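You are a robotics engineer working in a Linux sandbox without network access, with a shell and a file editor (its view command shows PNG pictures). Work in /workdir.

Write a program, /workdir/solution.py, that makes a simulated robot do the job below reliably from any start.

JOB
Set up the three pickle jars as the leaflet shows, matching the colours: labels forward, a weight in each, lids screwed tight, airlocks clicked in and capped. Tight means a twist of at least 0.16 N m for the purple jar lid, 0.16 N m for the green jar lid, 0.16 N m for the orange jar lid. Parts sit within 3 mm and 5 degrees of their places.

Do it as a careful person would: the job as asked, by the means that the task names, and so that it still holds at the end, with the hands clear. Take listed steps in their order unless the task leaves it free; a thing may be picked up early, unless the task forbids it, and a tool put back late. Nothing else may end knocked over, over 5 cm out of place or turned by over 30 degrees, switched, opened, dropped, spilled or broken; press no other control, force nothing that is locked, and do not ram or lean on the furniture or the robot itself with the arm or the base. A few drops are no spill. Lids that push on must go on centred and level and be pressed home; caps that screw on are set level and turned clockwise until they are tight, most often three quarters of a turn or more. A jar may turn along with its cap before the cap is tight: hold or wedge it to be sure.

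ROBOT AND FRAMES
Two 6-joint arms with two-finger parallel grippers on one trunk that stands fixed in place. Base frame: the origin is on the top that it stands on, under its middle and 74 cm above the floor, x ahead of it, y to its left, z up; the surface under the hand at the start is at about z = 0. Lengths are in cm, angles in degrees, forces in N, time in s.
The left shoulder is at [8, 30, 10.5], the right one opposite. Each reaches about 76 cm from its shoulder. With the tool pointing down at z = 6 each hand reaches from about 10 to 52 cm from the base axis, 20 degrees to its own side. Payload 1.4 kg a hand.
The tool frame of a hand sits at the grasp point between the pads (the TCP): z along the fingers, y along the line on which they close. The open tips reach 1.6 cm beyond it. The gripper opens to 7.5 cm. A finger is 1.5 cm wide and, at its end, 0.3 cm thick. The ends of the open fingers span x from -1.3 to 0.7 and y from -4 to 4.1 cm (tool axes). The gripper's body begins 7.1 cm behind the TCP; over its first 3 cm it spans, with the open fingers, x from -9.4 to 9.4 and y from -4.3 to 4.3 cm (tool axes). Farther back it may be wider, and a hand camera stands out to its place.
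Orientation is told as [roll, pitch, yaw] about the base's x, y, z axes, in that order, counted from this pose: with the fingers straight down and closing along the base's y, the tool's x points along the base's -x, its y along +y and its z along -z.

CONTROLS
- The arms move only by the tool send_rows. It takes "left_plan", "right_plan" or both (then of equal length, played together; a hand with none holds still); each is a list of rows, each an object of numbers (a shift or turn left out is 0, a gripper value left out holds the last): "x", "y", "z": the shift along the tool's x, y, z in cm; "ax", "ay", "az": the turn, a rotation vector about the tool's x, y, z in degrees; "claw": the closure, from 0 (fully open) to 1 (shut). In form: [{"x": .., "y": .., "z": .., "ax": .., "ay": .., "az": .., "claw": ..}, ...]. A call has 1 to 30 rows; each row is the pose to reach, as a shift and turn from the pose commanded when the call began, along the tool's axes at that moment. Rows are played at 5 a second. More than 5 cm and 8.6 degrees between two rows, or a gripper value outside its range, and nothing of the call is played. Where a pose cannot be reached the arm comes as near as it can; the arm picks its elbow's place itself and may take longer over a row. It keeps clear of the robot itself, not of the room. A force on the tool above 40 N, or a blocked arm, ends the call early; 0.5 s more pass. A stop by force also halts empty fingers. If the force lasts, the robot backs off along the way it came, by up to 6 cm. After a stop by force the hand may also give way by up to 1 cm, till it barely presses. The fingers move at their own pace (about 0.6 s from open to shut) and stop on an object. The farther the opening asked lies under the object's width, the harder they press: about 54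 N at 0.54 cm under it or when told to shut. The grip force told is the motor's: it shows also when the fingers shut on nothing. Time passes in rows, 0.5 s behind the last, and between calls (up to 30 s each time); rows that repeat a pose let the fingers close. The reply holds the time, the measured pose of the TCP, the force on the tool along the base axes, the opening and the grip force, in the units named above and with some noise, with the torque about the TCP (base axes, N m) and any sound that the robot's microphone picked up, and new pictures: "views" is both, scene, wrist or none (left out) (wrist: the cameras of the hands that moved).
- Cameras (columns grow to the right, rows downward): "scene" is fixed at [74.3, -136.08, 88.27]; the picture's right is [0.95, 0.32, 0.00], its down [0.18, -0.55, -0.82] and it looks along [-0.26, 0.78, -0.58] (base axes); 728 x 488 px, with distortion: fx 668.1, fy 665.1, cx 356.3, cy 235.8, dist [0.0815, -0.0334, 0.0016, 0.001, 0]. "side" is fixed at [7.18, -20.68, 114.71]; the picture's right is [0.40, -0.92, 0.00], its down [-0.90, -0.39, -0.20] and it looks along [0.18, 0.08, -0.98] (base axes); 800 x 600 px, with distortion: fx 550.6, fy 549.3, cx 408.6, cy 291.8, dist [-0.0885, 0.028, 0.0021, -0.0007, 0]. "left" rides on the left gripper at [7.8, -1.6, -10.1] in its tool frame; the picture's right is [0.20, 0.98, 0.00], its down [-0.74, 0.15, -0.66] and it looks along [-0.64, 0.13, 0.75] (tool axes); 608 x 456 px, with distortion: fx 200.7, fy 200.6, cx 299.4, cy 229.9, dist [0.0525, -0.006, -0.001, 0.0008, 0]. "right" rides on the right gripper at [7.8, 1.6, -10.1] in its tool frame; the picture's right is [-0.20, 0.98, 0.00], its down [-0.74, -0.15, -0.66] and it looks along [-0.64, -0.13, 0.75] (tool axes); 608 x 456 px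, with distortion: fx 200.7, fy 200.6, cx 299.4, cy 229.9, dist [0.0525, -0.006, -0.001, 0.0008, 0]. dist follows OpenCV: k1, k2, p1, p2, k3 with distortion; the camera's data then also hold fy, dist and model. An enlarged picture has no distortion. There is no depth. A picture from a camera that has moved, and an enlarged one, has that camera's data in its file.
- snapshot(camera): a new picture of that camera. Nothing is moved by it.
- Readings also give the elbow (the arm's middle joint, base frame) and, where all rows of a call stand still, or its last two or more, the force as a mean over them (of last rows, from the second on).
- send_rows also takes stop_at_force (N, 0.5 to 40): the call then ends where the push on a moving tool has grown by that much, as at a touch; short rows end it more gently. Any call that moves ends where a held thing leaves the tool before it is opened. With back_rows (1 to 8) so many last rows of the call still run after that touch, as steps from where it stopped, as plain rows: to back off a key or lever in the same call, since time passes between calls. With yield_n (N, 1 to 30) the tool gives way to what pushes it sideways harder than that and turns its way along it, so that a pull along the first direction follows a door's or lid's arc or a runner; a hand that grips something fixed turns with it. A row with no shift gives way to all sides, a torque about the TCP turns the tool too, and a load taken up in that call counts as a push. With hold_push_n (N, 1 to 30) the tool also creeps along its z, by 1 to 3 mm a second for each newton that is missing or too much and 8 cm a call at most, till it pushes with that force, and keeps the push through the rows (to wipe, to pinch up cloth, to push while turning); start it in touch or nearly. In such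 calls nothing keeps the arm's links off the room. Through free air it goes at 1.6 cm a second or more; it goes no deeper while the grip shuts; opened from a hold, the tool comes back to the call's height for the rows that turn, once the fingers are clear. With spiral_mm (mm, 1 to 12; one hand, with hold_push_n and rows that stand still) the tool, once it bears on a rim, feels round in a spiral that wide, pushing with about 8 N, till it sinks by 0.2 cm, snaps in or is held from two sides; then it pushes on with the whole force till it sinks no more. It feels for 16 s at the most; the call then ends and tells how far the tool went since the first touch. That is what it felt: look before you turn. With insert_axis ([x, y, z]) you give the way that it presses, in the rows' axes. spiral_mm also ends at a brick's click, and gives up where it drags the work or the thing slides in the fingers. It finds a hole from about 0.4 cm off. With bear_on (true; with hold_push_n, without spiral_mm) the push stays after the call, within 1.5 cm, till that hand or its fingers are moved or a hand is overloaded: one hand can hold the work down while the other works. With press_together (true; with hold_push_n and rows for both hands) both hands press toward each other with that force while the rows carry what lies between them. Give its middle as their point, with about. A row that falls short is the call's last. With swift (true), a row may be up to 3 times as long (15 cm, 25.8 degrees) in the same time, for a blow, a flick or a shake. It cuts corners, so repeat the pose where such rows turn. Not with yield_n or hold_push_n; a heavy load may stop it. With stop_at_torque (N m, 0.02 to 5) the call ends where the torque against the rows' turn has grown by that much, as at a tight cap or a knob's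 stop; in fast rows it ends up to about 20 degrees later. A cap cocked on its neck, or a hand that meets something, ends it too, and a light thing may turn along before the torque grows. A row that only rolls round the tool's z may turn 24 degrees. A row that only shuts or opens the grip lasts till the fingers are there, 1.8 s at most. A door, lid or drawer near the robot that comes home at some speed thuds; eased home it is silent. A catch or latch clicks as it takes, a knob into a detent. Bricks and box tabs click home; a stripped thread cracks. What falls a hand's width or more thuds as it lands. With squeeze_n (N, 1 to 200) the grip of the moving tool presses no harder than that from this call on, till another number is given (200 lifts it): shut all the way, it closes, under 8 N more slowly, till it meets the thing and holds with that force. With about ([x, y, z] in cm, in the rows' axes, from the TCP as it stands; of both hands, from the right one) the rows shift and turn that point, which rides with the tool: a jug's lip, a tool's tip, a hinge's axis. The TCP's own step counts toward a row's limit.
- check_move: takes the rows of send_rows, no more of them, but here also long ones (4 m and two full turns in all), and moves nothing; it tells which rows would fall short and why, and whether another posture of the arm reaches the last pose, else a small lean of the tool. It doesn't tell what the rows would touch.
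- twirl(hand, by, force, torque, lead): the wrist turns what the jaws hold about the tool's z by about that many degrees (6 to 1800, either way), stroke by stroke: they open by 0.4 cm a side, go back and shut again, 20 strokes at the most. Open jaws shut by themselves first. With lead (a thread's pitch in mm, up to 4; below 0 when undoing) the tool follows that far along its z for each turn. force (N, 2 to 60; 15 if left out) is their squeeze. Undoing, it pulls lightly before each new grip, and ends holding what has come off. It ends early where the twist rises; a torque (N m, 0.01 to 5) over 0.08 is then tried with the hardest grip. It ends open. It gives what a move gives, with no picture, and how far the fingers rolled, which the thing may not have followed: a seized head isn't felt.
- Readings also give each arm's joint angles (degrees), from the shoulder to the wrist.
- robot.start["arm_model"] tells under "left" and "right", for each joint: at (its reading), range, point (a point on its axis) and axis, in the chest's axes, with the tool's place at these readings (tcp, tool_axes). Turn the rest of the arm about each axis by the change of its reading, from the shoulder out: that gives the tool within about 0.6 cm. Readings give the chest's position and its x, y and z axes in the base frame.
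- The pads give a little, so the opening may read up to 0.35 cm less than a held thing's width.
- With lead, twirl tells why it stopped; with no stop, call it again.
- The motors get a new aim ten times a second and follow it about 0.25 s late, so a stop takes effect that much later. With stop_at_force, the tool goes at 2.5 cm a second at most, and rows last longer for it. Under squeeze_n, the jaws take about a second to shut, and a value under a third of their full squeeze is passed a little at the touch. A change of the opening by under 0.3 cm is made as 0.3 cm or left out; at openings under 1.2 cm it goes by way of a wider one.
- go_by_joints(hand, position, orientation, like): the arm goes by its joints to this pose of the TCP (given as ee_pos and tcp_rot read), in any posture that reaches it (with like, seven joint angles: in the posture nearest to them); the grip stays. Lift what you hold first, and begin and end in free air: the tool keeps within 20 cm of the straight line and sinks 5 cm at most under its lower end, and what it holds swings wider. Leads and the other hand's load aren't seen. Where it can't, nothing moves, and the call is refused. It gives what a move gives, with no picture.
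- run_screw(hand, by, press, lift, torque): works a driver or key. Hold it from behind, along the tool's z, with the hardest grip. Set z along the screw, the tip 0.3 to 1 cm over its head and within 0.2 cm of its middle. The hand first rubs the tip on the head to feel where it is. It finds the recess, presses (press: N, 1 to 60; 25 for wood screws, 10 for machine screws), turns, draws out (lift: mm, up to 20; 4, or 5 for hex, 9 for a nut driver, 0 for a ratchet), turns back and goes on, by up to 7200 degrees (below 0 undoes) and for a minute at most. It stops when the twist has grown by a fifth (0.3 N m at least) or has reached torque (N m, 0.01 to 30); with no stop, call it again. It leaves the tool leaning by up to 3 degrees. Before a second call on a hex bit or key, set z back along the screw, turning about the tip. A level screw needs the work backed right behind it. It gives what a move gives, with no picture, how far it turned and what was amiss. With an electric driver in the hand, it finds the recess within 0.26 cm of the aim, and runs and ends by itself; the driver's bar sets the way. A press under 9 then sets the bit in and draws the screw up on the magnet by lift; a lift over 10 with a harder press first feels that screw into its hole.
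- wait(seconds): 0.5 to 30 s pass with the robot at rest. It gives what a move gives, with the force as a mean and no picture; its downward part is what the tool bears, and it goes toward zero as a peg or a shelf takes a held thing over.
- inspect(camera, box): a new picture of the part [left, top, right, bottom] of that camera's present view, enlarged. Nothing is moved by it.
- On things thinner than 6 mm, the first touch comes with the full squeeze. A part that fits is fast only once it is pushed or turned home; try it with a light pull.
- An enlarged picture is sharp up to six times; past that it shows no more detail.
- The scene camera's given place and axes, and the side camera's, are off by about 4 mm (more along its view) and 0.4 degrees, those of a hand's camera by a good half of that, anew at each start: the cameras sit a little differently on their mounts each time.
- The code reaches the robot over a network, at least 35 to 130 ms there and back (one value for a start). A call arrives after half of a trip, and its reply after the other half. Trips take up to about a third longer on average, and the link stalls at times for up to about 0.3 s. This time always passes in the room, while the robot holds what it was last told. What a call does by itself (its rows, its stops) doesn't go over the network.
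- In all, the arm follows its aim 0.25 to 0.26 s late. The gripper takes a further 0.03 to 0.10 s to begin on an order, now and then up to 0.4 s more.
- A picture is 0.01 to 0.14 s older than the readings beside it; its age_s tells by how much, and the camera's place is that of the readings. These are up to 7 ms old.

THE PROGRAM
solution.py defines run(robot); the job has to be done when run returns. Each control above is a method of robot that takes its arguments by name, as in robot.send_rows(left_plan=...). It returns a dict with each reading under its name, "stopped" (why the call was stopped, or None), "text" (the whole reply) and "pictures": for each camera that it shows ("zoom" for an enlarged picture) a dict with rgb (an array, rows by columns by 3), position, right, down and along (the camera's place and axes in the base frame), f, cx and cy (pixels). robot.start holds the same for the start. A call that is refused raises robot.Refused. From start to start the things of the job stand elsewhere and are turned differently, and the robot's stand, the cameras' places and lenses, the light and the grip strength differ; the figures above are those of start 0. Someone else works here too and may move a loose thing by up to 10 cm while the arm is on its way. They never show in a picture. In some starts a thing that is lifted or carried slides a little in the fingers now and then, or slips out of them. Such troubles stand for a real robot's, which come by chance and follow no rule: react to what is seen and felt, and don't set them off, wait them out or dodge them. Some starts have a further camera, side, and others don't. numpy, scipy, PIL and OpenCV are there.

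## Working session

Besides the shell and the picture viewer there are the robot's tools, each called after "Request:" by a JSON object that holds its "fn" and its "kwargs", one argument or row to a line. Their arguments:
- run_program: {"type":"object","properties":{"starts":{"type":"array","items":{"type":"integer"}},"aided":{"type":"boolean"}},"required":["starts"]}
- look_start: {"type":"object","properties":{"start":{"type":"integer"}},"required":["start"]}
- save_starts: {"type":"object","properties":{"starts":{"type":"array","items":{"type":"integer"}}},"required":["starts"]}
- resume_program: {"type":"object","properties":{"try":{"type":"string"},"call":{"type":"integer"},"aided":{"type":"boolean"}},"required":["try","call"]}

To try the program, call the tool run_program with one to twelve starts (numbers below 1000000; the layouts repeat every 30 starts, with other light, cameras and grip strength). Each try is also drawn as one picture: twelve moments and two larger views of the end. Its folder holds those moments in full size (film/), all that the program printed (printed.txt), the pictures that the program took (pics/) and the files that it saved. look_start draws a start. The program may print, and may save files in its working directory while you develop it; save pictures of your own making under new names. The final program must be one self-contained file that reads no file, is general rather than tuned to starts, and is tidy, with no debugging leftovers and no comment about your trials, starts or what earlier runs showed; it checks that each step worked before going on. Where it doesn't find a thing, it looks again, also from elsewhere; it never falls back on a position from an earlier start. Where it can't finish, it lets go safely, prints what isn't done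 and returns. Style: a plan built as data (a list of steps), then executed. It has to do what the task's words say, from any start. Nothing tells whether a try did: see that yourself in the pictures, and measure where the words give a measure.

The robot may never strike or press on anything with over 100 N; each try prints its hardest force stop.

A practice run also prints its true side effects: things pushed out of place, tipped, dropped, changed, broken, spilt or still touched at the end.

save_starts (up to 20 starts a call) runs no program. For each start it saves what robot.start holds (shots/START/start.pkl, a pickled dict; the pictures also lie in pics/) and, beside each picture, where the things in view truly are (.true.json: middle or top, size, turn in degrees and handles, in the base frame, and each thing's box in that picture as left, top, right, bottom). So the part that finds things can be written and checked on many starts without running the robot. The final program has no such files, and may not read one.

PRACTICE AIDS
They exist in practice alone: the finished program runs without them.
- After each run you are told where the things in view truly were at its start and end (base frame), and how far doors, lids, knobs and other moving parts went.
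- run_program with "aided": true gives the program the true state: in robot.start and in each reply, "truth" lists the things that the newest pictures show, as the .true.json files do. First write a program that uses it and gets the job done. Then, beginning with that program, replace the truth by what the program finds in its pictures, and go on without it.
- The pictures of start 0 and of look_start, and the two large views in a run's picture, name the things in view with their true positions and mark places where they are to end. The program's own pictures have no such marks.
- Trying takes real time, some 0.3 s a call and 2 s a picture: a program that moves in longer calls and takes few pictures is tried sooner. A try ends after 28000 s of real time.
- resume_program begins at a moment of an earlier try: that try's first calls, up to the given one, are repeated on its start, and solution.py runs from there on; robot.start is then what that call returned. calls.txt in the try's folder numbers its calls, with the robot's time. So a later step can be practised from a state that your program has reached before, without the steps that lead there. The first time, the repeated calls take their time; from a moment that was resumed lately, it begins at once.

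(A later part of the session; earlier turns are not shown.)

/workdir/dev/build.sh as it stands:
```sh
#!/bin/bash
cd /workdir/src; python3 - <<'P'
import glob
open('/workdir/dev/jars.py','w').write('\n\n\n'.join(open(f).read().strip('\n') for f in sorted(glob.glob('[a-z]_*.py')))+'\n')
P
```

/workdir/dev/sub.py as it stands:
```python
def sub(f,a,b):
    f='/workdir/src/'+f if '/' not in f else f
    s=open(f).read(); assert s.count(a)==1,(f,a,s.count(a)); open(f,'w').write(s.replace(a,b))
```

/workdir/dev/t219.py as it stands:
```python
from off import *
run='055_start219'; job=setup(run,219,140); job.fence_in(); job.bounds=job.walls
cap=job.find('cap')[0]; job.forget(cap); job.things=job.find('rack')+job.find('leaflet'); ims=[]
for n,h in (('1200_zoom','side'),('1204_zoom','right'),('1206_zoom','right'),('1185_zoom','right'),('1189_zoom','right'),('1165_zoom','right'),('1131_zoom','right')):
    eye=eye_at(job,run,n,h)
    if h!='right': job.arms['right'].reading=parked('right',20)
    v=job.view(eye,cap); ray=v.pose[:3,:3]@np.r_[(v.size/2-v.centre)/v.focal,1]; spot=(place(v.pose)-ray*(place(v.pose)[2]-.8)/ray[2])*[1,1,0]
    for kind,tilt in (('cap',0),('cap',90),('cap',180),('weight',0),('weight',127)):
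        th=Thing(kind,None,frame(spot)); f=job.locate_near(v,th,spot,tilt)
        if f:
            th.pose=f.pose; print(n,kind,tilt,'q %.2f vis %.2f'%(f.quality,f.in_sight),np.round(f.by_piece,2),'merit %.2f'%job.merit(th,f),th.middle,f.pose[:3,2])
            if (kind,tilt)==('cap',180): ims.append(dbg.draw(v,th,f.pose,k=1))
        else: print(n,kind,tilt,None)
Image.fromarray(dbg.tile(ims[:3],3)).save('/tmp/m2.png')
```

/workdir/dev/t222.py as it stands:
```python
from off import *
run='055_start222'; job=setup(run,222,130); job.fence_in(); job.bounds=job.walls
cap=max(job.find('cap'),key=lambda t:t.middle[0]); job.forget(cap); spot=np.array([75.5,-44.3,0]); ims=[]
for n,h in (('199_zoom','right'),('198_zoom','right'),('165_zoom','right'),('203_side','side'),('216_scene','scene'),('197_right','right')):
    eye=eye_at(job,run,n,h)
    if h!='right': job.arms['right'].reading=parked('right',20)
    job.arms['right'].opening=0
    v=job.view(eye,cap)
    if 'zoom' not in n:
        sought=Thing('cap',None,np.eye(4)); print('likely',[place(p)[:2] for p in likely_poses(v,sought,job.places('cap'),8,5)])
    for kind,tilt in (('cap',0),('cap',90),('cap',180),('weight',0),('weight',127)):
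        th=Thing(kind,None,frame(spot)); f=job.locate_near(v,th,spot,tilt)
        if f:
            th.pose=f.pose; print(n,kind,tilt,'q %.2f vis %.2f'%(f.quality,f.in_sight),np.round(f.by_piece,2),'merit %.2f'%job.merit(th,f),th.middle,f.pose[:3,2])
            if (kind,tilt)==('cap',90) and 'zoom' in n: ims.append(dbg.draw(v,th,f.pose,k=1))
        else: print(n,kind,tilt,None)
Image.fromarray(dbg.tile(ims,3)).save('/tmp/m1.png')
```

```bash
cd /workdir/dev && rm -rf ../src_055b && sed -i "s|f='/workdir/src/'+f if '/' not in f else f|f='/workdir/src/'+f.removesuffix('.py')+'.py' if '/' not in f else f|" sub.py && python e20.py && bash build.sh && (OMP_NUM_THREADS=1 python t222.py 2>&1 | grep -v likely | tail -50 > /tmp/a.txt & OMP_NUM_THREADS=1 python t219.py | tail -36 | grep -v weight; wait; cat /tmp/a.txt)
```

```text
1200_zoom cap 0 q 0.78 vis 1.00 [0.8  0.76 0.  ] merit 0.29 [ 27.51 -32.82   0.84] [ 0. -0.  1.]
1200_zoom cap 90 q 0.31 vis 1.00 [0.31 0.29 0.  ] merit -0.28 [ 28.15 -33.68   1.88] [ 0.54 -0.84 -0.05]
1200_zoom cap 180 q 0.75 vis 1.00 [0.85 0.   0.61] merit 0.10 [ 27.35 -32.6    0.69] [-0.  0. -1.]
1204_zoom cap 0 q 0.71 vis 1.00 [0.92 0.43 0.  ] merit 0.09 [ 26.96 -32.23   0.86] [ 0. -0.  1.]
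1204_zoom cap 90 q 0.65 vis 1.00 [0.42 0.95 0.  ] merit 0.22 [ 27.2  -32.33   1.68] [-0.89  0.44  0.15]
1204_zoom cap 180 q 0.84 vis 1.00 [0.9  0.   0.74] merit 0.21 [ 26.96 -32.23   0.77] [ 0.03 -0.02 -1.  ]
1206_zoom cap 0 q 0.68 vis 1.00 [0.89 0.41 0.  ] merit 0.06 [ 26.97 -32.11   0.87] [0. 0. 1.]
1206_zoom cap 90 q 0.62 vis 1.00 [0.37 0.95 0.  ] merit 0.20 [ 27.21 -32.23   1.73] [-0.88  0.46  0.1 ]
1206_zoom cap 180 q 0.77 vis 1.00 [0.87 0.   0.63] merit 0.12 [ 26.99 -32.12   0.76] [ 0.03 -0.02 -1.  ]
1185_zoom cap 0 q 0.80 vis 1.00 [0.9  0.68 0.  ] merit 0.26 [ 27.91 -32.05   0.79] [ 0. -0.  1.]
1185_zoom cap 90 q 0.53 vis 1.00 [0.61 0.43 0.  ] merit -0.10 [ 28.35 -32.2    0.34] [-0.98  0.2   0.01]
1185_zoom cap 180 q 0.54 vis 1.00 [0.91 0.   0.  ] merit -0.31 [ 27.88 -32.04   0.72] [-0.02  0.   -1.  ]
1189_zoom cap 0 q 0.78 vis 1.00 [0.9  0.62 0.  ] merit 0.22 [ 27.91 -32.17   0.74] [ 0. -0.  1.]
1189_zoom cap 90 q 0.61 vis 1.00 [0.37 0.94 0.  ] merit 0.20 [ 28.16 -32.23   1.62] [-0.95  0.31  0.09]
1189_zoom cap 180 q 0.55 vis 1.00 [0.92 0.   0.  ] merit -0.31 [ 27.88 -32.15   0.68] [ 0.   -0.01 -1.  ]
1165_zoom cap 0 q 0.74 vis 1.00 [0.91 0.51 0.  ] merit 0.15 [12.25  7.98  1.44] [0. 0. 1.]
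1165_zoom cap 90 q 0.63 vis 1.00 [0.38 0.95 0.  ] merit 0.21 [12.35  8.25  2.26] [-0.34 -0.94  0.08]
1165_zoom cap 180 q 0.55 vis 1.00 [0.92 0.   0.  ] merit -0.31 [12.24  7.98  1.34] [-0.01  0.02 -1.  ]
1131_zoom cap 0 q 0.81 vis 1.00 [0.9  0.68 0.  ] merit 0.20 [ 26.87 -40.68   0.77] [ 0. -0.  1.]
1131_zoom cap 90 q 0.61 vis 1.00 [0.37 0.93 0.  ] merit 0.19 [ 27.08 -40.82   1.7 ] [-0.79  0.61 -0.06]
1131_zoom cap 180 q 0.55 vis 1.00 [0.92 0.   0.  ] merit -0.31 [ 26.86 -40.66   0.69] [ 0.   -0.02 -1.  ]
199_zoom cap 0 q 0.32 vis 1.00 [0.36 0.27 0.  ] merit -0.25 [ 75.94 -44.32   0.71] [0. 0. 1.]
199_zoom cap 90 q 0.68 vis 1.00 [0.92 0.   0.32] merit -0.08 [ 75.91 -43.88   1.63] [ 0.92 -0.38 -0.01]
199_zoom cap 180 q 0.21 vis 1.00 [0.26 0.   0.14] merit -0.41 [ 74.52 -40.2    0.59] [-0.01  0.01 -1.  ]
199_zoom weight 0 q 0.11 vis 1.00 [0.15 0.  ] merit -0.37 [ 72.82 -43.39   1.01] [0. 0. 1.]
199_zoom weight 127 q 0.37 vis 1.00 [0.43 0.23] merit -0.22 [ 76.74 -44.28   1.1 ] [-0.7   0.31 -0.64]
198_zoom cap 0 q 0.42 vis 1.00 [0.49 0.34 0.  ] merit -0.16 [ 76.07 -44.47   0.51] [0. 0. 1.]
198_zoom cap 90 q 0.70 vis 1.00 [0.76 0.   0.63] merit 0.09 [ 75.85 -43.83   1.73] [ 0.91 -0.41 -0.02]
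198_zoom cap 180 q 0.36 vis 1.00 [0.46 0.   0.22] merit -0.29 [ 75.89 -44.27   0.71] [ 0.01 -0.01 -1.  ]
198_zoom weight 0 q 0.19 vis 1.00 [0.22 0.1 ] merit -0.28 [ 72.99 -43.04   0.88] [0. 0. 1.]
198_zoom weight 127 q 0.29 vis 1.00 [0.35 0.12] merit -0.32 [ 72.71 -41.79   1.59] [ 0.4   0.69 -0.6 ]
165_zoom cap 0 q 0.34 vis 0.74 [0.45 0.2  0.  ] merit -0.21 [ 75.1  -44.15   0.89] [-0.  0.  1.]
165_zoom cap 90 q 0.69 vis 0.79 [0.93 0.   0.29] merit -0.09 [ 75.95 -43.86   1.82] [ 0.92 -0.39 -0.02]
165_zoom cap 180 q 0.33 vis 0.76 [0.45 0.   0.14] merit -0.34 [ 75.19 -44.28   0.63] [ 0.06 -0.03 -1.  ]
165_zoom weight 0 q 0.16 vis 0.49 [0.18 0.  ] merit -0.34 [ 71.26 -45.3    1.07] [0. 0. 1.]
165_zoom weight 127 q 0.18 vis 1.00 [0.25 0.02] merit -0.42 [ 72.43 -40.59   1.54] [ 0.4   0.68 -0.61]
203_side cap 0 q 0.80 vis 1.00 [0.76 0.85 0.  ] merit 0.28 [ 76.07 -44.6    0.79] [-0. -0.  1.]
203_side cap 90 q 0.65 vis 1.00 [0.77 0.   0.48] merit -0.01 [ 75.76 -44.64   1.88] [ 0.87 -0.49  0.  ]
203_side cap 180 q 0.45 vis 1.00 [0.76 0.   0.  ] merit -0.35 [ 75.99 -44.57   0.8 ] [ 0.  0. -1.]
203_side weight 0 q 0.68 vis 1.00 [0.76 0.48] merit 0.16 [ 76.63 -44.65   0.99] [ 0. -0.  1.]
203_side weight 127 q 0.74 vis 1.00 [0.91 0.29] merit -0.01 [ 76.13 -44.59   1.37] [-0.57  0.55 -0.61]
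216_scene cap 0 q 0.34 vis 1.00 [0.56 0.06 0.  ] merit -0.34 [ 77.91 -43.98   0.8 ] [0. 0. 1.]
216_scene cap 90 q 0.74 vis 1.00 [0.9 0.  0.5] merit 0.04 [ 75.72 -44.64   1.88] [-0.87  0.5   0.03]
216_scene cap 180 q 0.41 vis 1.00 [0.45 0.   0.34] merit -0.20 [ 77.7  -43.88   0.8 ] [ 0.   -0.02 -1.  ]
216_scene weight 0 q 0.49 vis 1.00 [0.45 0.58] merit 0.11 [ 74.06 -44.7    1.  ] [-0.  0.  1.]
216_scene weight 127 q 0.66 vis 1.00 [0.67 0.62] merit 0.12 [ 75.81 -44.93   1.37] [ 0.57 -0.56 -0.61]
197_right cap 0 q 0.60 vis 1.00 [0.57 0.62 0.  ] merit 0.07 [ 75.97 -44.48   0.67] [-0.  0.  1.]
197_right cap 90 q 0.72 vis 1.00 [0.74 0.   0.69] merit 0.13 [ 75.82 -43.81   1.76] [ 0.9  -0.43 -0.01]
197_right cap 180 q 0.43 vis 1.00 [0.57 0.   0.24] merit -0.24 [ 75.9  -44.43   0.65] [ 0.01 -0.02 -1.  ]
197_right weight 0 q 0.21 vis 1.00 [0.27 0.06] merit -0.28 [ 72.88 -43.3    0.98] [0. 0. 1.]
197_right weight 127 q 0.59 vis 1.00 [0.68 0.35] merit -0.05 [ 76.26 -44.2    1.24] [-0.78  0.05 -0.62]
```

```bash
cd /workdir; wc -l src/*; cat src/c_things.py
```

```text
   175 src/a_geometry.py
   110 src/b_robot.py
   130 src/c_things.py
   301 src/d_vision.py
   181 src/e_finding.py
   208 src/f_arm.py
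   343 src/g_planning.py
   217 src/h_bench.py
   316 src/i_finder.py
   225 src/j_handling.py
   437 src/k_job.py
  2643 total
# ---------------------------------------------------------------- the things

COLOURS = ('purple', 'green', 'orange')
PARTS = ('jar', 'weight', 'lid', 'airlock', 'cap')
ROUND = ('weight', 'lid', 'cap')
POCKETS = (-10.0, 0.0, 10.0)
POCKET_FLOOR, RACK_TOP = 0.8, 2.5


def rings(*cuts):
    """Points on circles (radius, z) about the z axis."""
    around = np.linspace(0, 2 * np.pi, 48, endpoint=False)
    return np.vstack([np.c_[r * np.cos(around), r * np.sin(around), np.full(48, z)] for r, z in cuts])


def slab(xs, ys, zs):
    """Points along the long edges of a box."""
    return grid(np.linspace(*xs, 16), ys, zs)


def rounded_square(half, rounding, zs):
    return np.vstack([rings(*((rounding, z) for z in zs)) + corner
                      for corner in grid((-1, 1), (-1, 1), (0,)) * (half - rounding)])


@dataclass
class Shape:
    """A kind of thing. Its origin is the middle of its foot (an airlock's tip), with z up when it is fitted."""
    solids: list  # what it fills
    pieces: list  # convex pieces whose outlines show in a picture: (points, how the inside looks)
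    middle: float = 0.0  # z of its middle
    grip_z: float = 0.0  # z at which the fingers take it
    grip_width: float = 0.0
    seat: float = 0.0  # z of its origin over the table when it is fitted
    entry: float = 0.0  # how far above its seat it begins to go in
    period: float = 1.0  # the least turn about z after which its outline is the same
    tilts: tuple = (0,)  # the leans at which it can rest on the table, the usual one first
    steepest: float = -20.0  # the least tilt of a hand that takes it
    rise: float = 4.0  # how far the fingers go up from there to be clear of it


LABEL = grid((-1.85, 1.85), (-2.8,), (3.22, 4.96))  # the white field on a jar's front
FACES = spin(Z, np.arange(0, 360, 90))
BOARD = frame([0, -9.5, 0], [-29, 0, 0])
SHAPES = {
    'jar': Shape([block(2.8, 2.8, 0, 7.2, 0.5), drum(2.8, 0, 7.2), drum(2.55, 7.2, 9.4)],
                 [(rounded_square(2.6, 0.7, (0.3, 6.35)), 'pickles'), (rounded_square(2.8, 0.75, (0, 6.8)), 'glass'),
                  (rings((2.5, 7.6), (2.5, 9.4)), 'glass'), *((label, 'label') for label in apply(FACES, LABEL))],
                 4.0, 4.8, 5.6, POCKET_FLOOR, 1.7, period=90, tilts=(0, 90), rise=7),
    'weight': Shape([drum(1.9, 0, 0.9), drum(0.8, 0.9, 2.45)],
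                    [(rings((1.75, 0), (1.9, 0.15), (1.9, 0.75), (1.75, 0.9)), 'pale'),
                     (rings((0.78, 2.0), (0.8, 2.2), (0.62, 2.45)), 'knob')],
                    1.0, 2.0, 1.6, 7.2, 3.0, tilts=(0, 127), steepest=5, rise=4.5),
    'lid': Shape([drum(2.95, 0, 1.8), drum(1.0, 1.8, 2.4)],
                 [(rings((2.94, 0), (2.95, 1.83)), 'paint'), (rings((2.95, 1.83)), 'top'),
                  (rings((0.99, 1.83), (0.97, 2.4)), 'dark'), (rings((2.62, 0)), 'cavity')],
                 1.2, 1.35, 5.8, 8.8, 1.4, tilts=(0, 90, 180)),
    'airlock': Shape([drum(0.45, 0, 0.9), drum(0.9, 0.9, 1.7), drum(1.5, 1.7, 6.7)],
                     [(rings((0.28, 0), (0.42, 0.35), (0.42, 0.72)), 'plastic'), (rings((0.78, 0.9), (0.78, 1.5)), 'plastic'),
                      (rings((0.78, 1.5), (1.48, 2.3), (1.48, 3.1)), 'plastic'), (rings((0.8, 3.1), (0.8, 5.4)), 'plastic'),
                      (rings((1.48, 4.55), (1.48, 4.7)), 'thin plastic'), (rings((1.48, 3.1), (1.48, 6.7)), 'glass')],
                     3.35, 4.2, 2.96, 10.3, 0.9, tilts=(90,), rise=4.5),
    'cap': Shape([drum(1.9, 0, 1.6)],
                 [(rings((1.88, 0), (1.88, 1.5), (1.8, 1.6)), 'pale'), (rings((1.82, 1.58)), 'bright'),
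                  (rings((1.6, 0)), 'cavity')], 0.8, 1.35, 3.76, 15.7, 1.3, tilts=(0, 90, 180)),
    'rack': Shape([block(15, 4.5, 0, RACK_TOP), block(17.5, 1.3, 0, 0.3), block(16.8, 0.5, 0, 0.5)],
                  [(slab((-15, 15), (side * 2.9, side * 4.5), (0, RACK_TOP)), 'wood') for side in (-1, 1)]
                  + [(slab((-14.8, 14.8), (-3, 3), (0, RACK_TOP)), 'wood')]
                  + [(slab((x - 3.08, x + 3.08), (-3.08, 3.08), (RACK_TOP,)), 'hollow') for x in POCKETS],
                  1.2, period=180),
    'stand': Shape([block(9.5, 2.2, 0, 1.8), *(drum(2.2, 0, 1.8).at(frame(x * X)) for x in range(-6, 7, 3))],
                   [(slab((-9.5, 9.5), (-2.2, 2.2), (0, 1.8)), 'wood')], 0.9, 1.35, 4.4, period=180),
    'leaflet': Shape([Solid(BOARD @ frame([0, 5, 15]), np.array([21, 5, 15.5]))],
                     [(apply(BOARD, slab((-21, 21), (0,), (0, 30.4))), 'bright')], 13.0, period=360),
}
GROMMET = frame((SHAPES['airlock'].seat - SHAPES['lid'].seat) * Z)
# A lid that takes its airlock along. Only a tilted hand has room for that between its fingers.
TOPPED_LID = replace(SHAPES['lid'], steepest=30, rise=8.3,
                     solids=SHAPES['lid'].solids + [solid.at(GROMMET) for solid in SHAPES['airlock'].solids],
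                     pieces=SHAPES['lid'].pieces + [(apply(GROMMET, points), look) for points, look in SHAPES['airlock'].pieces[2:]])


@dataclass(eq=False)
class Thing:
    kind: str
    colour: str
    pose: np.ndarray
    pocket: str = None  # the colour of the jar that it has been fitted to
    labels: np.ndarray = field(default_factory=lambda: np.zeros(4))  # the evidence for a label on each of a jar's faces
    turned: float = 0.0  # how far a lid has been screwed on
    clicked: bool = False
    topped: bool = False  # whether a lid takes its airlock along

    def __str__(self):
        return f'{self.colour or ""} {self.kind}'.strip()

    @property
    def shape(self):
        return TOPPED_LID if self.topped else SHAPES[self.kind]

    @property
    def middle(self):
        return place(self.pose) + self.shape.middle * self.pose[:3, 2]

    @property
    def loose(self):
        return self.kind in (*PARTS, 'stand') and not self.pocket

    @property
    def upset(self):
        return self.kind != 'airlock' and lean(self.pose) > 60

    def solids(self, pose=None):
        return [solid.at(self.pose if pose is None else pose) for solid in self.shape.solids]

    def points(self, pose=None):
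        return np.vstack([solid.points() for solid in self.solids(pose)])


def stance(kind, tilt):
    """The pose of a thing that leans so on the table, with its middle over the origin."""
    shape = SHAPES[kind]
    pose = spin(Y, -tilt) @ frame(-shape.middle * Z)
    return moved(pose, -min(apply(pose, points)[:, 2].min() for points, _ in shape.pieces) * Z)


def solids_of(things):
    return [solid for thing in things for solid in thing.solids()]
```

```bash
cd /workdir; cat src/i_finder.py
```

```text
# ---------------------------------------------------------------- finding the things

# A weight may pass for a cap, but no cap for a weight; so the weight is tried first.
WANTED = [(kind, colour) for kind in ('lid', 'airlock', 'jar') for colour in COLOURS] + 3 * [('weight', None), ('cap', None)]
# The sets of pieces that tell a part from others of its colour, and how well one set and the whole have to fit.
TELLING = {'jar': ([[0, 1, 2]], 0.36), 'weight': ([[1]], 0.42), 'lid': ([[2], [3]], 0.45),
           'airlock': ([[0, 1, 2, 3]], 0.4), 'cap': ([[1], [2]], 0.48)}


def table_spots(step):
    """Spots of the table's plane about as far out as the arms reach."""
    spots = grid(np.arange(-4, 95, step), np.arange(-115, 115, step), (0,))
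    return spots[np.min([norm(spots - base) for base in BASES.values()], 0) < 88]


def spots_round(middle, reach, step):
    return middle * [1, 1, 0] + grid(*2 * [np.arange(-reach, reach + 0.01, step)], (0,))


class Finder(Bench):
    def __init__(self, robot):
        super().__init__(robot)
        self.cameras = [FixedCamera(robot, name) for name in ('side', 'scene') if name in robot.start['pictures']]
        self.pockets = {}  # each colour's x along the rack
        self.homes = []  # the stand as it was first seen, if it has been
        self.lost = []  # things as they were last thought to be, before they were dropped or found to be gone
        self.riding = []  # the airlock that counts as a part of its lid while the jar is being opened again

    def missing(self):
        known = collections.Counter((thing.kind, thing.colour) for thing in self.things + self.riding)
        return list(collections.Counter(WANTED) - known)

    def seat(self, kind, colour):
        return self.calibration.rack() @ frame([self.pockets[colour], 0, SHAPES[kind].seat])

    def is_over(self, point, colour, reach):
        """Whether a point lies within this reach of a pocket's axis."""
        return norm((point - place(self.seat('jar', colour)))[:2]) < reach

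    def fitted(self, kind, colour):
        return next((thing for thing in self.find(kind) if thing.pocket == colour), None)

    def was_lost(self, kind):
        """Whether a part of this kind has gone astray, so that it may lie anyhow."""
        return kind in PARTS and any(old.kind == kind for old in self.lost)

    def on_table(self, kind, spots, tilts=None):
        """The poses in which a thing may lie at those of the spots that are free; once lost, on top of the rack too."""
        if self.was_lost(kind):
            over_rack = (np.abs(to_local(self.calibration.rack(), spots))[:, :2] < (15, 4.5)).all(1)
            spots = spots + np.outer(over_rack, RACK_TOP * Z)
        taken = ROBOT_SOLIDS + self.bounds + solids_of(self.things)
        return spread(stances(kind, tilts), spots[clearance(as_balls(spots[:, None] + Z), taken, 2.0) > 0.8])

    def places(self, kind):
        """The poses among which a thing is sought."""
        spots, rack = table_spots({'rack': 2, 'leaflet': 3, 'stand': 1.5}.get(kind, 0.8)), place(self.calibration.rack())
        if kind == 'rack':
            return spread(stances(kind), spots[(spots[:, 0] > 10) & (norm(spots) < 80)])
        poses = self.on_table(kind, spots[norm(spots - rack) < 70])
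        if kind == 'leaflet':
            return poses[(norm(place(poses) - rack) > 20) & ((unit(place(poses) - rack) * poses[:, :3, 1]).sum(1) > 0.75)]
        return poses

    def seek_large(self, kind, eyes):
        """Find the rack, the leaflet or the stand. True if it is known now."""
        if self.find(kind):
            return True
        thing = Thing(kind, None, np.eye(4))
        fits = [locate(self.view(eye, thing), thing, self.places(kind), 8, 5 if kind == 'leaflet' else 3) for eye in eyes]
        found = best_of(found for found in fits if found and found.quality > SEEN[kind] + 0.1 and found.in_sight > 0.45)
        if not found:
            return False
        thing.pose = found.pose
        self.things.append(thing)
        if kind == 'rack':
            self.calibration.state[-3:] = *place(thing.pose)[:2], bearing(thing.pose[:3, 0])
        elif kind == 'stand':
            self.homes = self.homes or [Thing(kind, None, thing.pose)]
            thing.pose = swung(thing.pose, 180 * (thing.pose[:3, 0] @ self.homes[0].pose[:3, 0] < 0))
        return True

    def identify(self, eye, colour, spot):
        """Enlarge a spot. Returns the part of this colour (None: white) that it shows most likely, and the merit of that."""
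        view = self.view(eye, Thing('cap', None, frame(spot)), spot + grid((-4.5, 4.5), (-4.5, 4.5), (0, 9 if colour else 2)))
        choices = [(None, -1)]
        for kind in dict.fromkeys(kind for kind, wanted in WANTED if wanted == colour):
            for tilt in SHAPES[kind].tilts[:None if self.was_lost(kind) else 1]:
                thing = Thing(kind, colour, frame(spot))
                found = self.locate_near(view, thing, spot, tilt)
                if found and found.in_sight > 0.45:
                    thing.pose = moved(found.pose, max(0, -thing.points(found.pose)[:, 2].min()) * Z)
                    if kind == 'jar':
                        note_labels(view, thing, found)
                    choices.append((thing, self.merit(thing, found)))
            if max(merit for _, merit in choices) > 0.05:
                break
        return max(choices, key=lambda choice: choice[1])

    def let_downs(self, thing):
        """How often a part like this has been thought to lie here, and was then missed."""
        return sum(old.kind == thing.kind and norm(old.middle - thing.middle) < 2 and old.upset == thing.upset for old in self.lost)

    def merit(self, thing, found):
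        """How convincing a fit of a part is: above 0 if it will do."""
        pieces, least = TELLING[thing.kind]
        merit = (found.quality + np.take(found.by_piece, pieces).mean(1).max()) / 2 - least - 0.1 * thing.upset
        return min(merit, merit * ramp(found.in_sight, 0.4, 0.75)) - 0.06 * self.let_downs(thing)

    def pocket_spots(self):
        """The middles of the pockets that are thought to be empty."""
        spots = apply(self.calibration.rack(), np.outer(POCKETS, X))
        return [spot for spot in spots if all(norm((thing.middle - spot)[:2]) > 2.5 for thing in self.things if thing.kind in PARTS)]

    def locate_near(self, view, thing, spot, tilt):
        """The best fit of a part that rests near a spot, on the table or in the pocket there; or None."""
        count = 3 if thing.kind in ROUND and tilt % 180 == 0 else 6
        pocket = next((pocket for pocket in self.pocket_spots() if norm(pocket - spot) < 2.5), None)
        outside = None
        if pocket is None or self.was_lost(thing.kind):
            outside = locate(view, thing, self.on_table(thing.kind, spots_round(spot, 4, 0.4), [tilt]), count, 1.0)
        if self.was_lost(thing.kind):  # a part that has fallen over may be no brighter than the table
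            poses = outlined_poses(view, thing, moved(stances(thing.kind, [tilt]), spot), spots_round(0 * Z, 4, 0.3), 3)
            outside = best_of([outside, *(fit_resting(view, thing, pose, 0.4) for pose in poses)])
        if pocket is None:
            return outside
        poses = stances(thing.kind, (0, 25, 50, 180) if thing.kind == 'airlock' else [tilt])
        poses = spread(poses, spots_round(pocket, 0.5 if thing.kind == 'jar' else 2.5, 0.5) + POCKET_FLOOR * Z)
        on_tip = frame(spots_round(pocket, 1.3, 1.3) + POCKET_FLOOR * Z) if thing.kind == 'airlock' else ()
        return best_of([outside, locate(view, thing, poses, count, 1.0), *(fit_resting(view, thing, pose, 0.6) for pose in on_tip)])

    def candidates(self, eye):
        """Give the parts, with their merits, that this eye sees where one of the missing ones may be."""
        tried = []
        for kind, colour in self.missing():
            if (kind, colour) not in self.missing():
                continue
            sought = Thing(kind, colour, np.eye(4))
            view = self.view(eye, sought)
            if colour is None:
                view.screens += [thing.points() for thing in self.find('stand') + ([] if self.was_lost(kind) else self.find('rack'))]
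            poses = likely_poses(view, sought, self.places(kind), 3 if colour else 8, 5)
            pockets = [spot for spot in self.pocket_spots() if view.shows(view.pixel(spot)) and eye in self.cameras]
            for spot in [place(pose @ frame(sought.shape.middle * Z)) * [1, 1, 0] for pose in poses] + pockets:
                if (kind, colour) in self.missing() and not any(old == colour and norm(at - spot) < 2.5 for old, at in tried):
                    tried.append((colour, spot))
                    yield self.identify(eye, colour, spot)

    def is_new(self, thing):
        """Whether a part is one of the missing ones, and at a free place."""
        others = self.bounds + solids_of(self.besides(*self.find('rack')))
        return (thing.kind, thing.colour) in self.missing() and clearance(as_balls(thing.middle), others) > 0.5

    def lies_oddly(self, thing):
        """Whether a part has fallen over, or onto the rack."""
        return thing.upset or self.was_lost(thing.kind) and thing.points()[:, 2].min() > POCKET_FLOOR / 2

    def seek_parts(self, eyes, checked):
        """Find those of the missing parts that these eyes see; go closer to doubtful ones, and note the spots checked."""
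        doubtful = []
        for eye in eyes:
            for thing, merit in self.candidates(eye):
                if merit > 0.12 and self.is_new(thing) and not self.lies_oddly(thing):
                    self.things.append(thing)
                elif merit > -0.1:
                    doubtful.append((thing, merit))
        for thing, merit in sorted(doubtful, key=lambda choice: -choice[1]):
            spot = thing.middle * [1, 1, 0]
            looks = sum(norm(spot - old) < 2.5 for old in checked)
            if self.is_new(thing) and looks < (3 if merit > -0.03 else 1):
                checked.append(spot)
                self.allow_for_missing()
                with contextlib.suppress(Trouble):
                    arm = self.arm_for(spot)
                    self.engage(arm)
                    self.face(arm, thing.middle, 14, bearing(spot - BASES[arm.hand]) + (0, 70, -70)[looks], 15)
                    thing, merit = self.identify(arm, thing.colour, spot)
                if merit > 0 and self.is_new(thing):
                    self.things.append(thing)

    def allow_for_missing(self):
        """Keep the arms above the parts that may be anywhere."""
        height = max(({'jar': 9.6, 'airlock': 7.6}.get(kind, 2.5) for kind, _ in self.missing()), default=0)
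        self.unseen = [block(200, 200, 0, height)] if height else []

    def eyes(self):
        return self.cameras + [arm for arm in self.arms.values() if arm.calibrated]

    def poses_to_search_from(self):
        """Move the arms to one pose after another, and give the eyes that have a new view each time."""
        yield self.eyes()
        for hand, outward in itertools.product(('right', 'left'), (-15, -45, PARKING)):
            with contextlib.suppress(Trouble):
                self.rise(self.arms[hand])
                self.park(self.arms[hand], outward)
                yield self.eyes()
        for arm in (self.arms['right'], self.arms['left']):
            for distance, heading in itertools.product((45, 22, 65), range(-60, 91, 30)):
                spot = BASES[arm.hand] * [1, 1, 0] + distance * spin(Z, heading if arm.hand == 'right' else -heading)[:3, 0]
                if clearance(as_balls(spot + Z), self.walls + solids_of(self.find('leaflet'))) > 3:
                    with contextlib.suppress(Trouble):
                        self.engage(arm)
                        self.face(arm, spot, 22, tilt=10)
                        yield [arm]

    def search(self):
        """Look from ever new places until no part is missing."""
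        checked = []
        for eyes in self.poses_to_search_from():
            self.seek_large('stand', eyes)
            self.seek_parts(eyes, checked)
            self.allow_for_missing()
            if not self.missing():
                return self.fence_in()
        self.unseen = []
        raise NotFound('not found: ' + ', '.join(str(Thing(*wanted, None)) for wanted in self.missing()))

    def find_parts(self):
        """Find all parts, and settle the bounds of the work round them."""
        self.search()
        self.bounds = self.walls

    def forget(self, thing):
        self.things.remove(thing)
        self.lost.append(thing)

    def lose(self, thing):
        self.forget(thing)
        raise Trouble(f'the {thing} is no longer where it was')

    def review(self, *exempt):
        """Check with the fixed cameras that the loose things are where they were."""
        unchecked = [thing for thing in self.besides(*exempt) if thing.loose and not self.let_downs(thing)]
        for camera in self.cameras:
            view = camera.look() if unchecked else None
            for thing in unchecked[:]:
                view.screens = self.screens(thing)
                if view.shows(view.pixel(thing.points())).all() and view.hides(thing.points()).mean() < 0.1:
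                    poses = spread(thing.pose[None], spots_round(0 * Z, 0.8, 0.4))
                    if contrasts(view, likeness(view, thing), thing.kind, poses).max() > 0.2:
                        unchecked.remove(thing)
                    elif all(self.measure(eye, thing) is None for eye in self.cameras):
                        self.lose(thing)

    def read_label(self, jar):
        """Turn a jar's frame so that its label is in front."""
        def sure():
            return np.ptp(np.sort(jar.labels)[-2:]) > 0.6

        for camera in self.cameras:
            if not sure():
                self.measure(camera, jar, 0.5)
        arm = self.arm_for(jar.middle)
        azimuths = bearing(jar.pose[:3, 1]) + 90 * np.arange(4)
        for face in np.argsort(np.abs(wrapped(azimuths - bearing(jar.middle - BASES[arm.hand])))):
            if not sure() and jar.labels[face] > -0.7:
                with contextlib.suppress(Trouble):
                    self.engage(arm)
                    self.face(arm, jar.middle, 10, azimuths[face], 25)
                    self.measure(arm, jar)
        face = np.argmax(jar.labels)
        jar.pose, jar.labels = jar.pose @ FACES[face], np.roll(jar.labels, -face)

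    def align(self, camera):
        """Correct a fixed camera's pose, so that it sees the rack where the arm does."""
        rack, = self.find('rack')
        view = self.view(camera, rack, rack.points() + 3 * np.sign(rack.points() - rack.middle))
        leeway = freedom(rack.pose, place(camera.pose), camera.pose[:3, :3], [0.6, 0.6, 0.7], [0.4] * 3)
        found = fit(view, rack, rack.pose, leeway, search_reaches(3 * view.focal[0] / view.depth(rack.middle)))
        if found.quality > SEEN['rack'] and found.in_sight > 0.3:
            camera.pose = rack.pose @ np.linalg.inv(found.pose) @ camera.pose

    def read_rack(self):
        """Turn the rack's frame so that its labels are in front, and tell the pockets by their colours."""
        rack, = self.find('rack')
        leaflet, = self.find('leaflet')
        labels = np.zeros((2, 3, 3))
        likelier = 180 * ((leaflet.middle - rack.middle) @ rack.pose[:3, 1] < 0)
        for along, side in itertools.product((0, -8, 8), (likelier, likelier + 180)):
            with contextlib.suppress(Trouble):
                arm = self.arm_for(place(rack.pose @ spin(Z, side) @ frame(-40 * Y)))
                self.engage(arm)
                self.face(arm, place(rack.pose @ spin(Z, side) @ frame([along, -4.5, 1])), 12, bearing(rack.pose[:3, 1]) + side)
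                seen = self.sight_rack(arm)
                labels += rack_labels(self.view(arm, rack), rack.pose if seen is None else seen)
            labelled = labels[..., :2].max(1).sum(1)  # by purple and green alone, as bare wood may pass for orange
            face = labelled.argmax()
            (best, order), (second, _), *_ = sorted(
                ((labels[face, range(3), order].sum(), order) for order in itertools.permutations(range(3))), reverse=True)
            if min(np.ptp(labelled), best - second) > 0.2:
                self.calibration.state[-1] += 180 * face
                rack.pose = self.calibration.rack()
                self.pockets = {COLOURS[colour]: x for colour, x in zip(order, POCKETS)}
                return
        raise Trouble("the rack's labels cannot be made out")

    def survey(self):
        """Find the rack and the leaflet, and learn the errors of the right arm and the fixed cameras."""
        self.things, self.bounds, self.unseen = [], [], [block(200, 200, 0, 9.6)]
        for outward in (None, PARKING, -15, -45):
            for arm in self.arms.values() if outward else ():
                with contextlib.suppress(Trouble):
                    self.park(arm, outward)
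            if self.seek_large('rack', self.cameras) and any(
                    self.seek_large('leaflet', eyes) for eyes in (self.cameras, self.arms.values())):
                break
        else:
            raise Trouble('the rack and the leaflet are not both in sight')
        self.fence_in()
        self.park(self.arms['left'])
        self.calibrate(self.arms['right'])
        self.park(self.arms['right'])
        for camera in self.cameras:
            self.align(camera)
```

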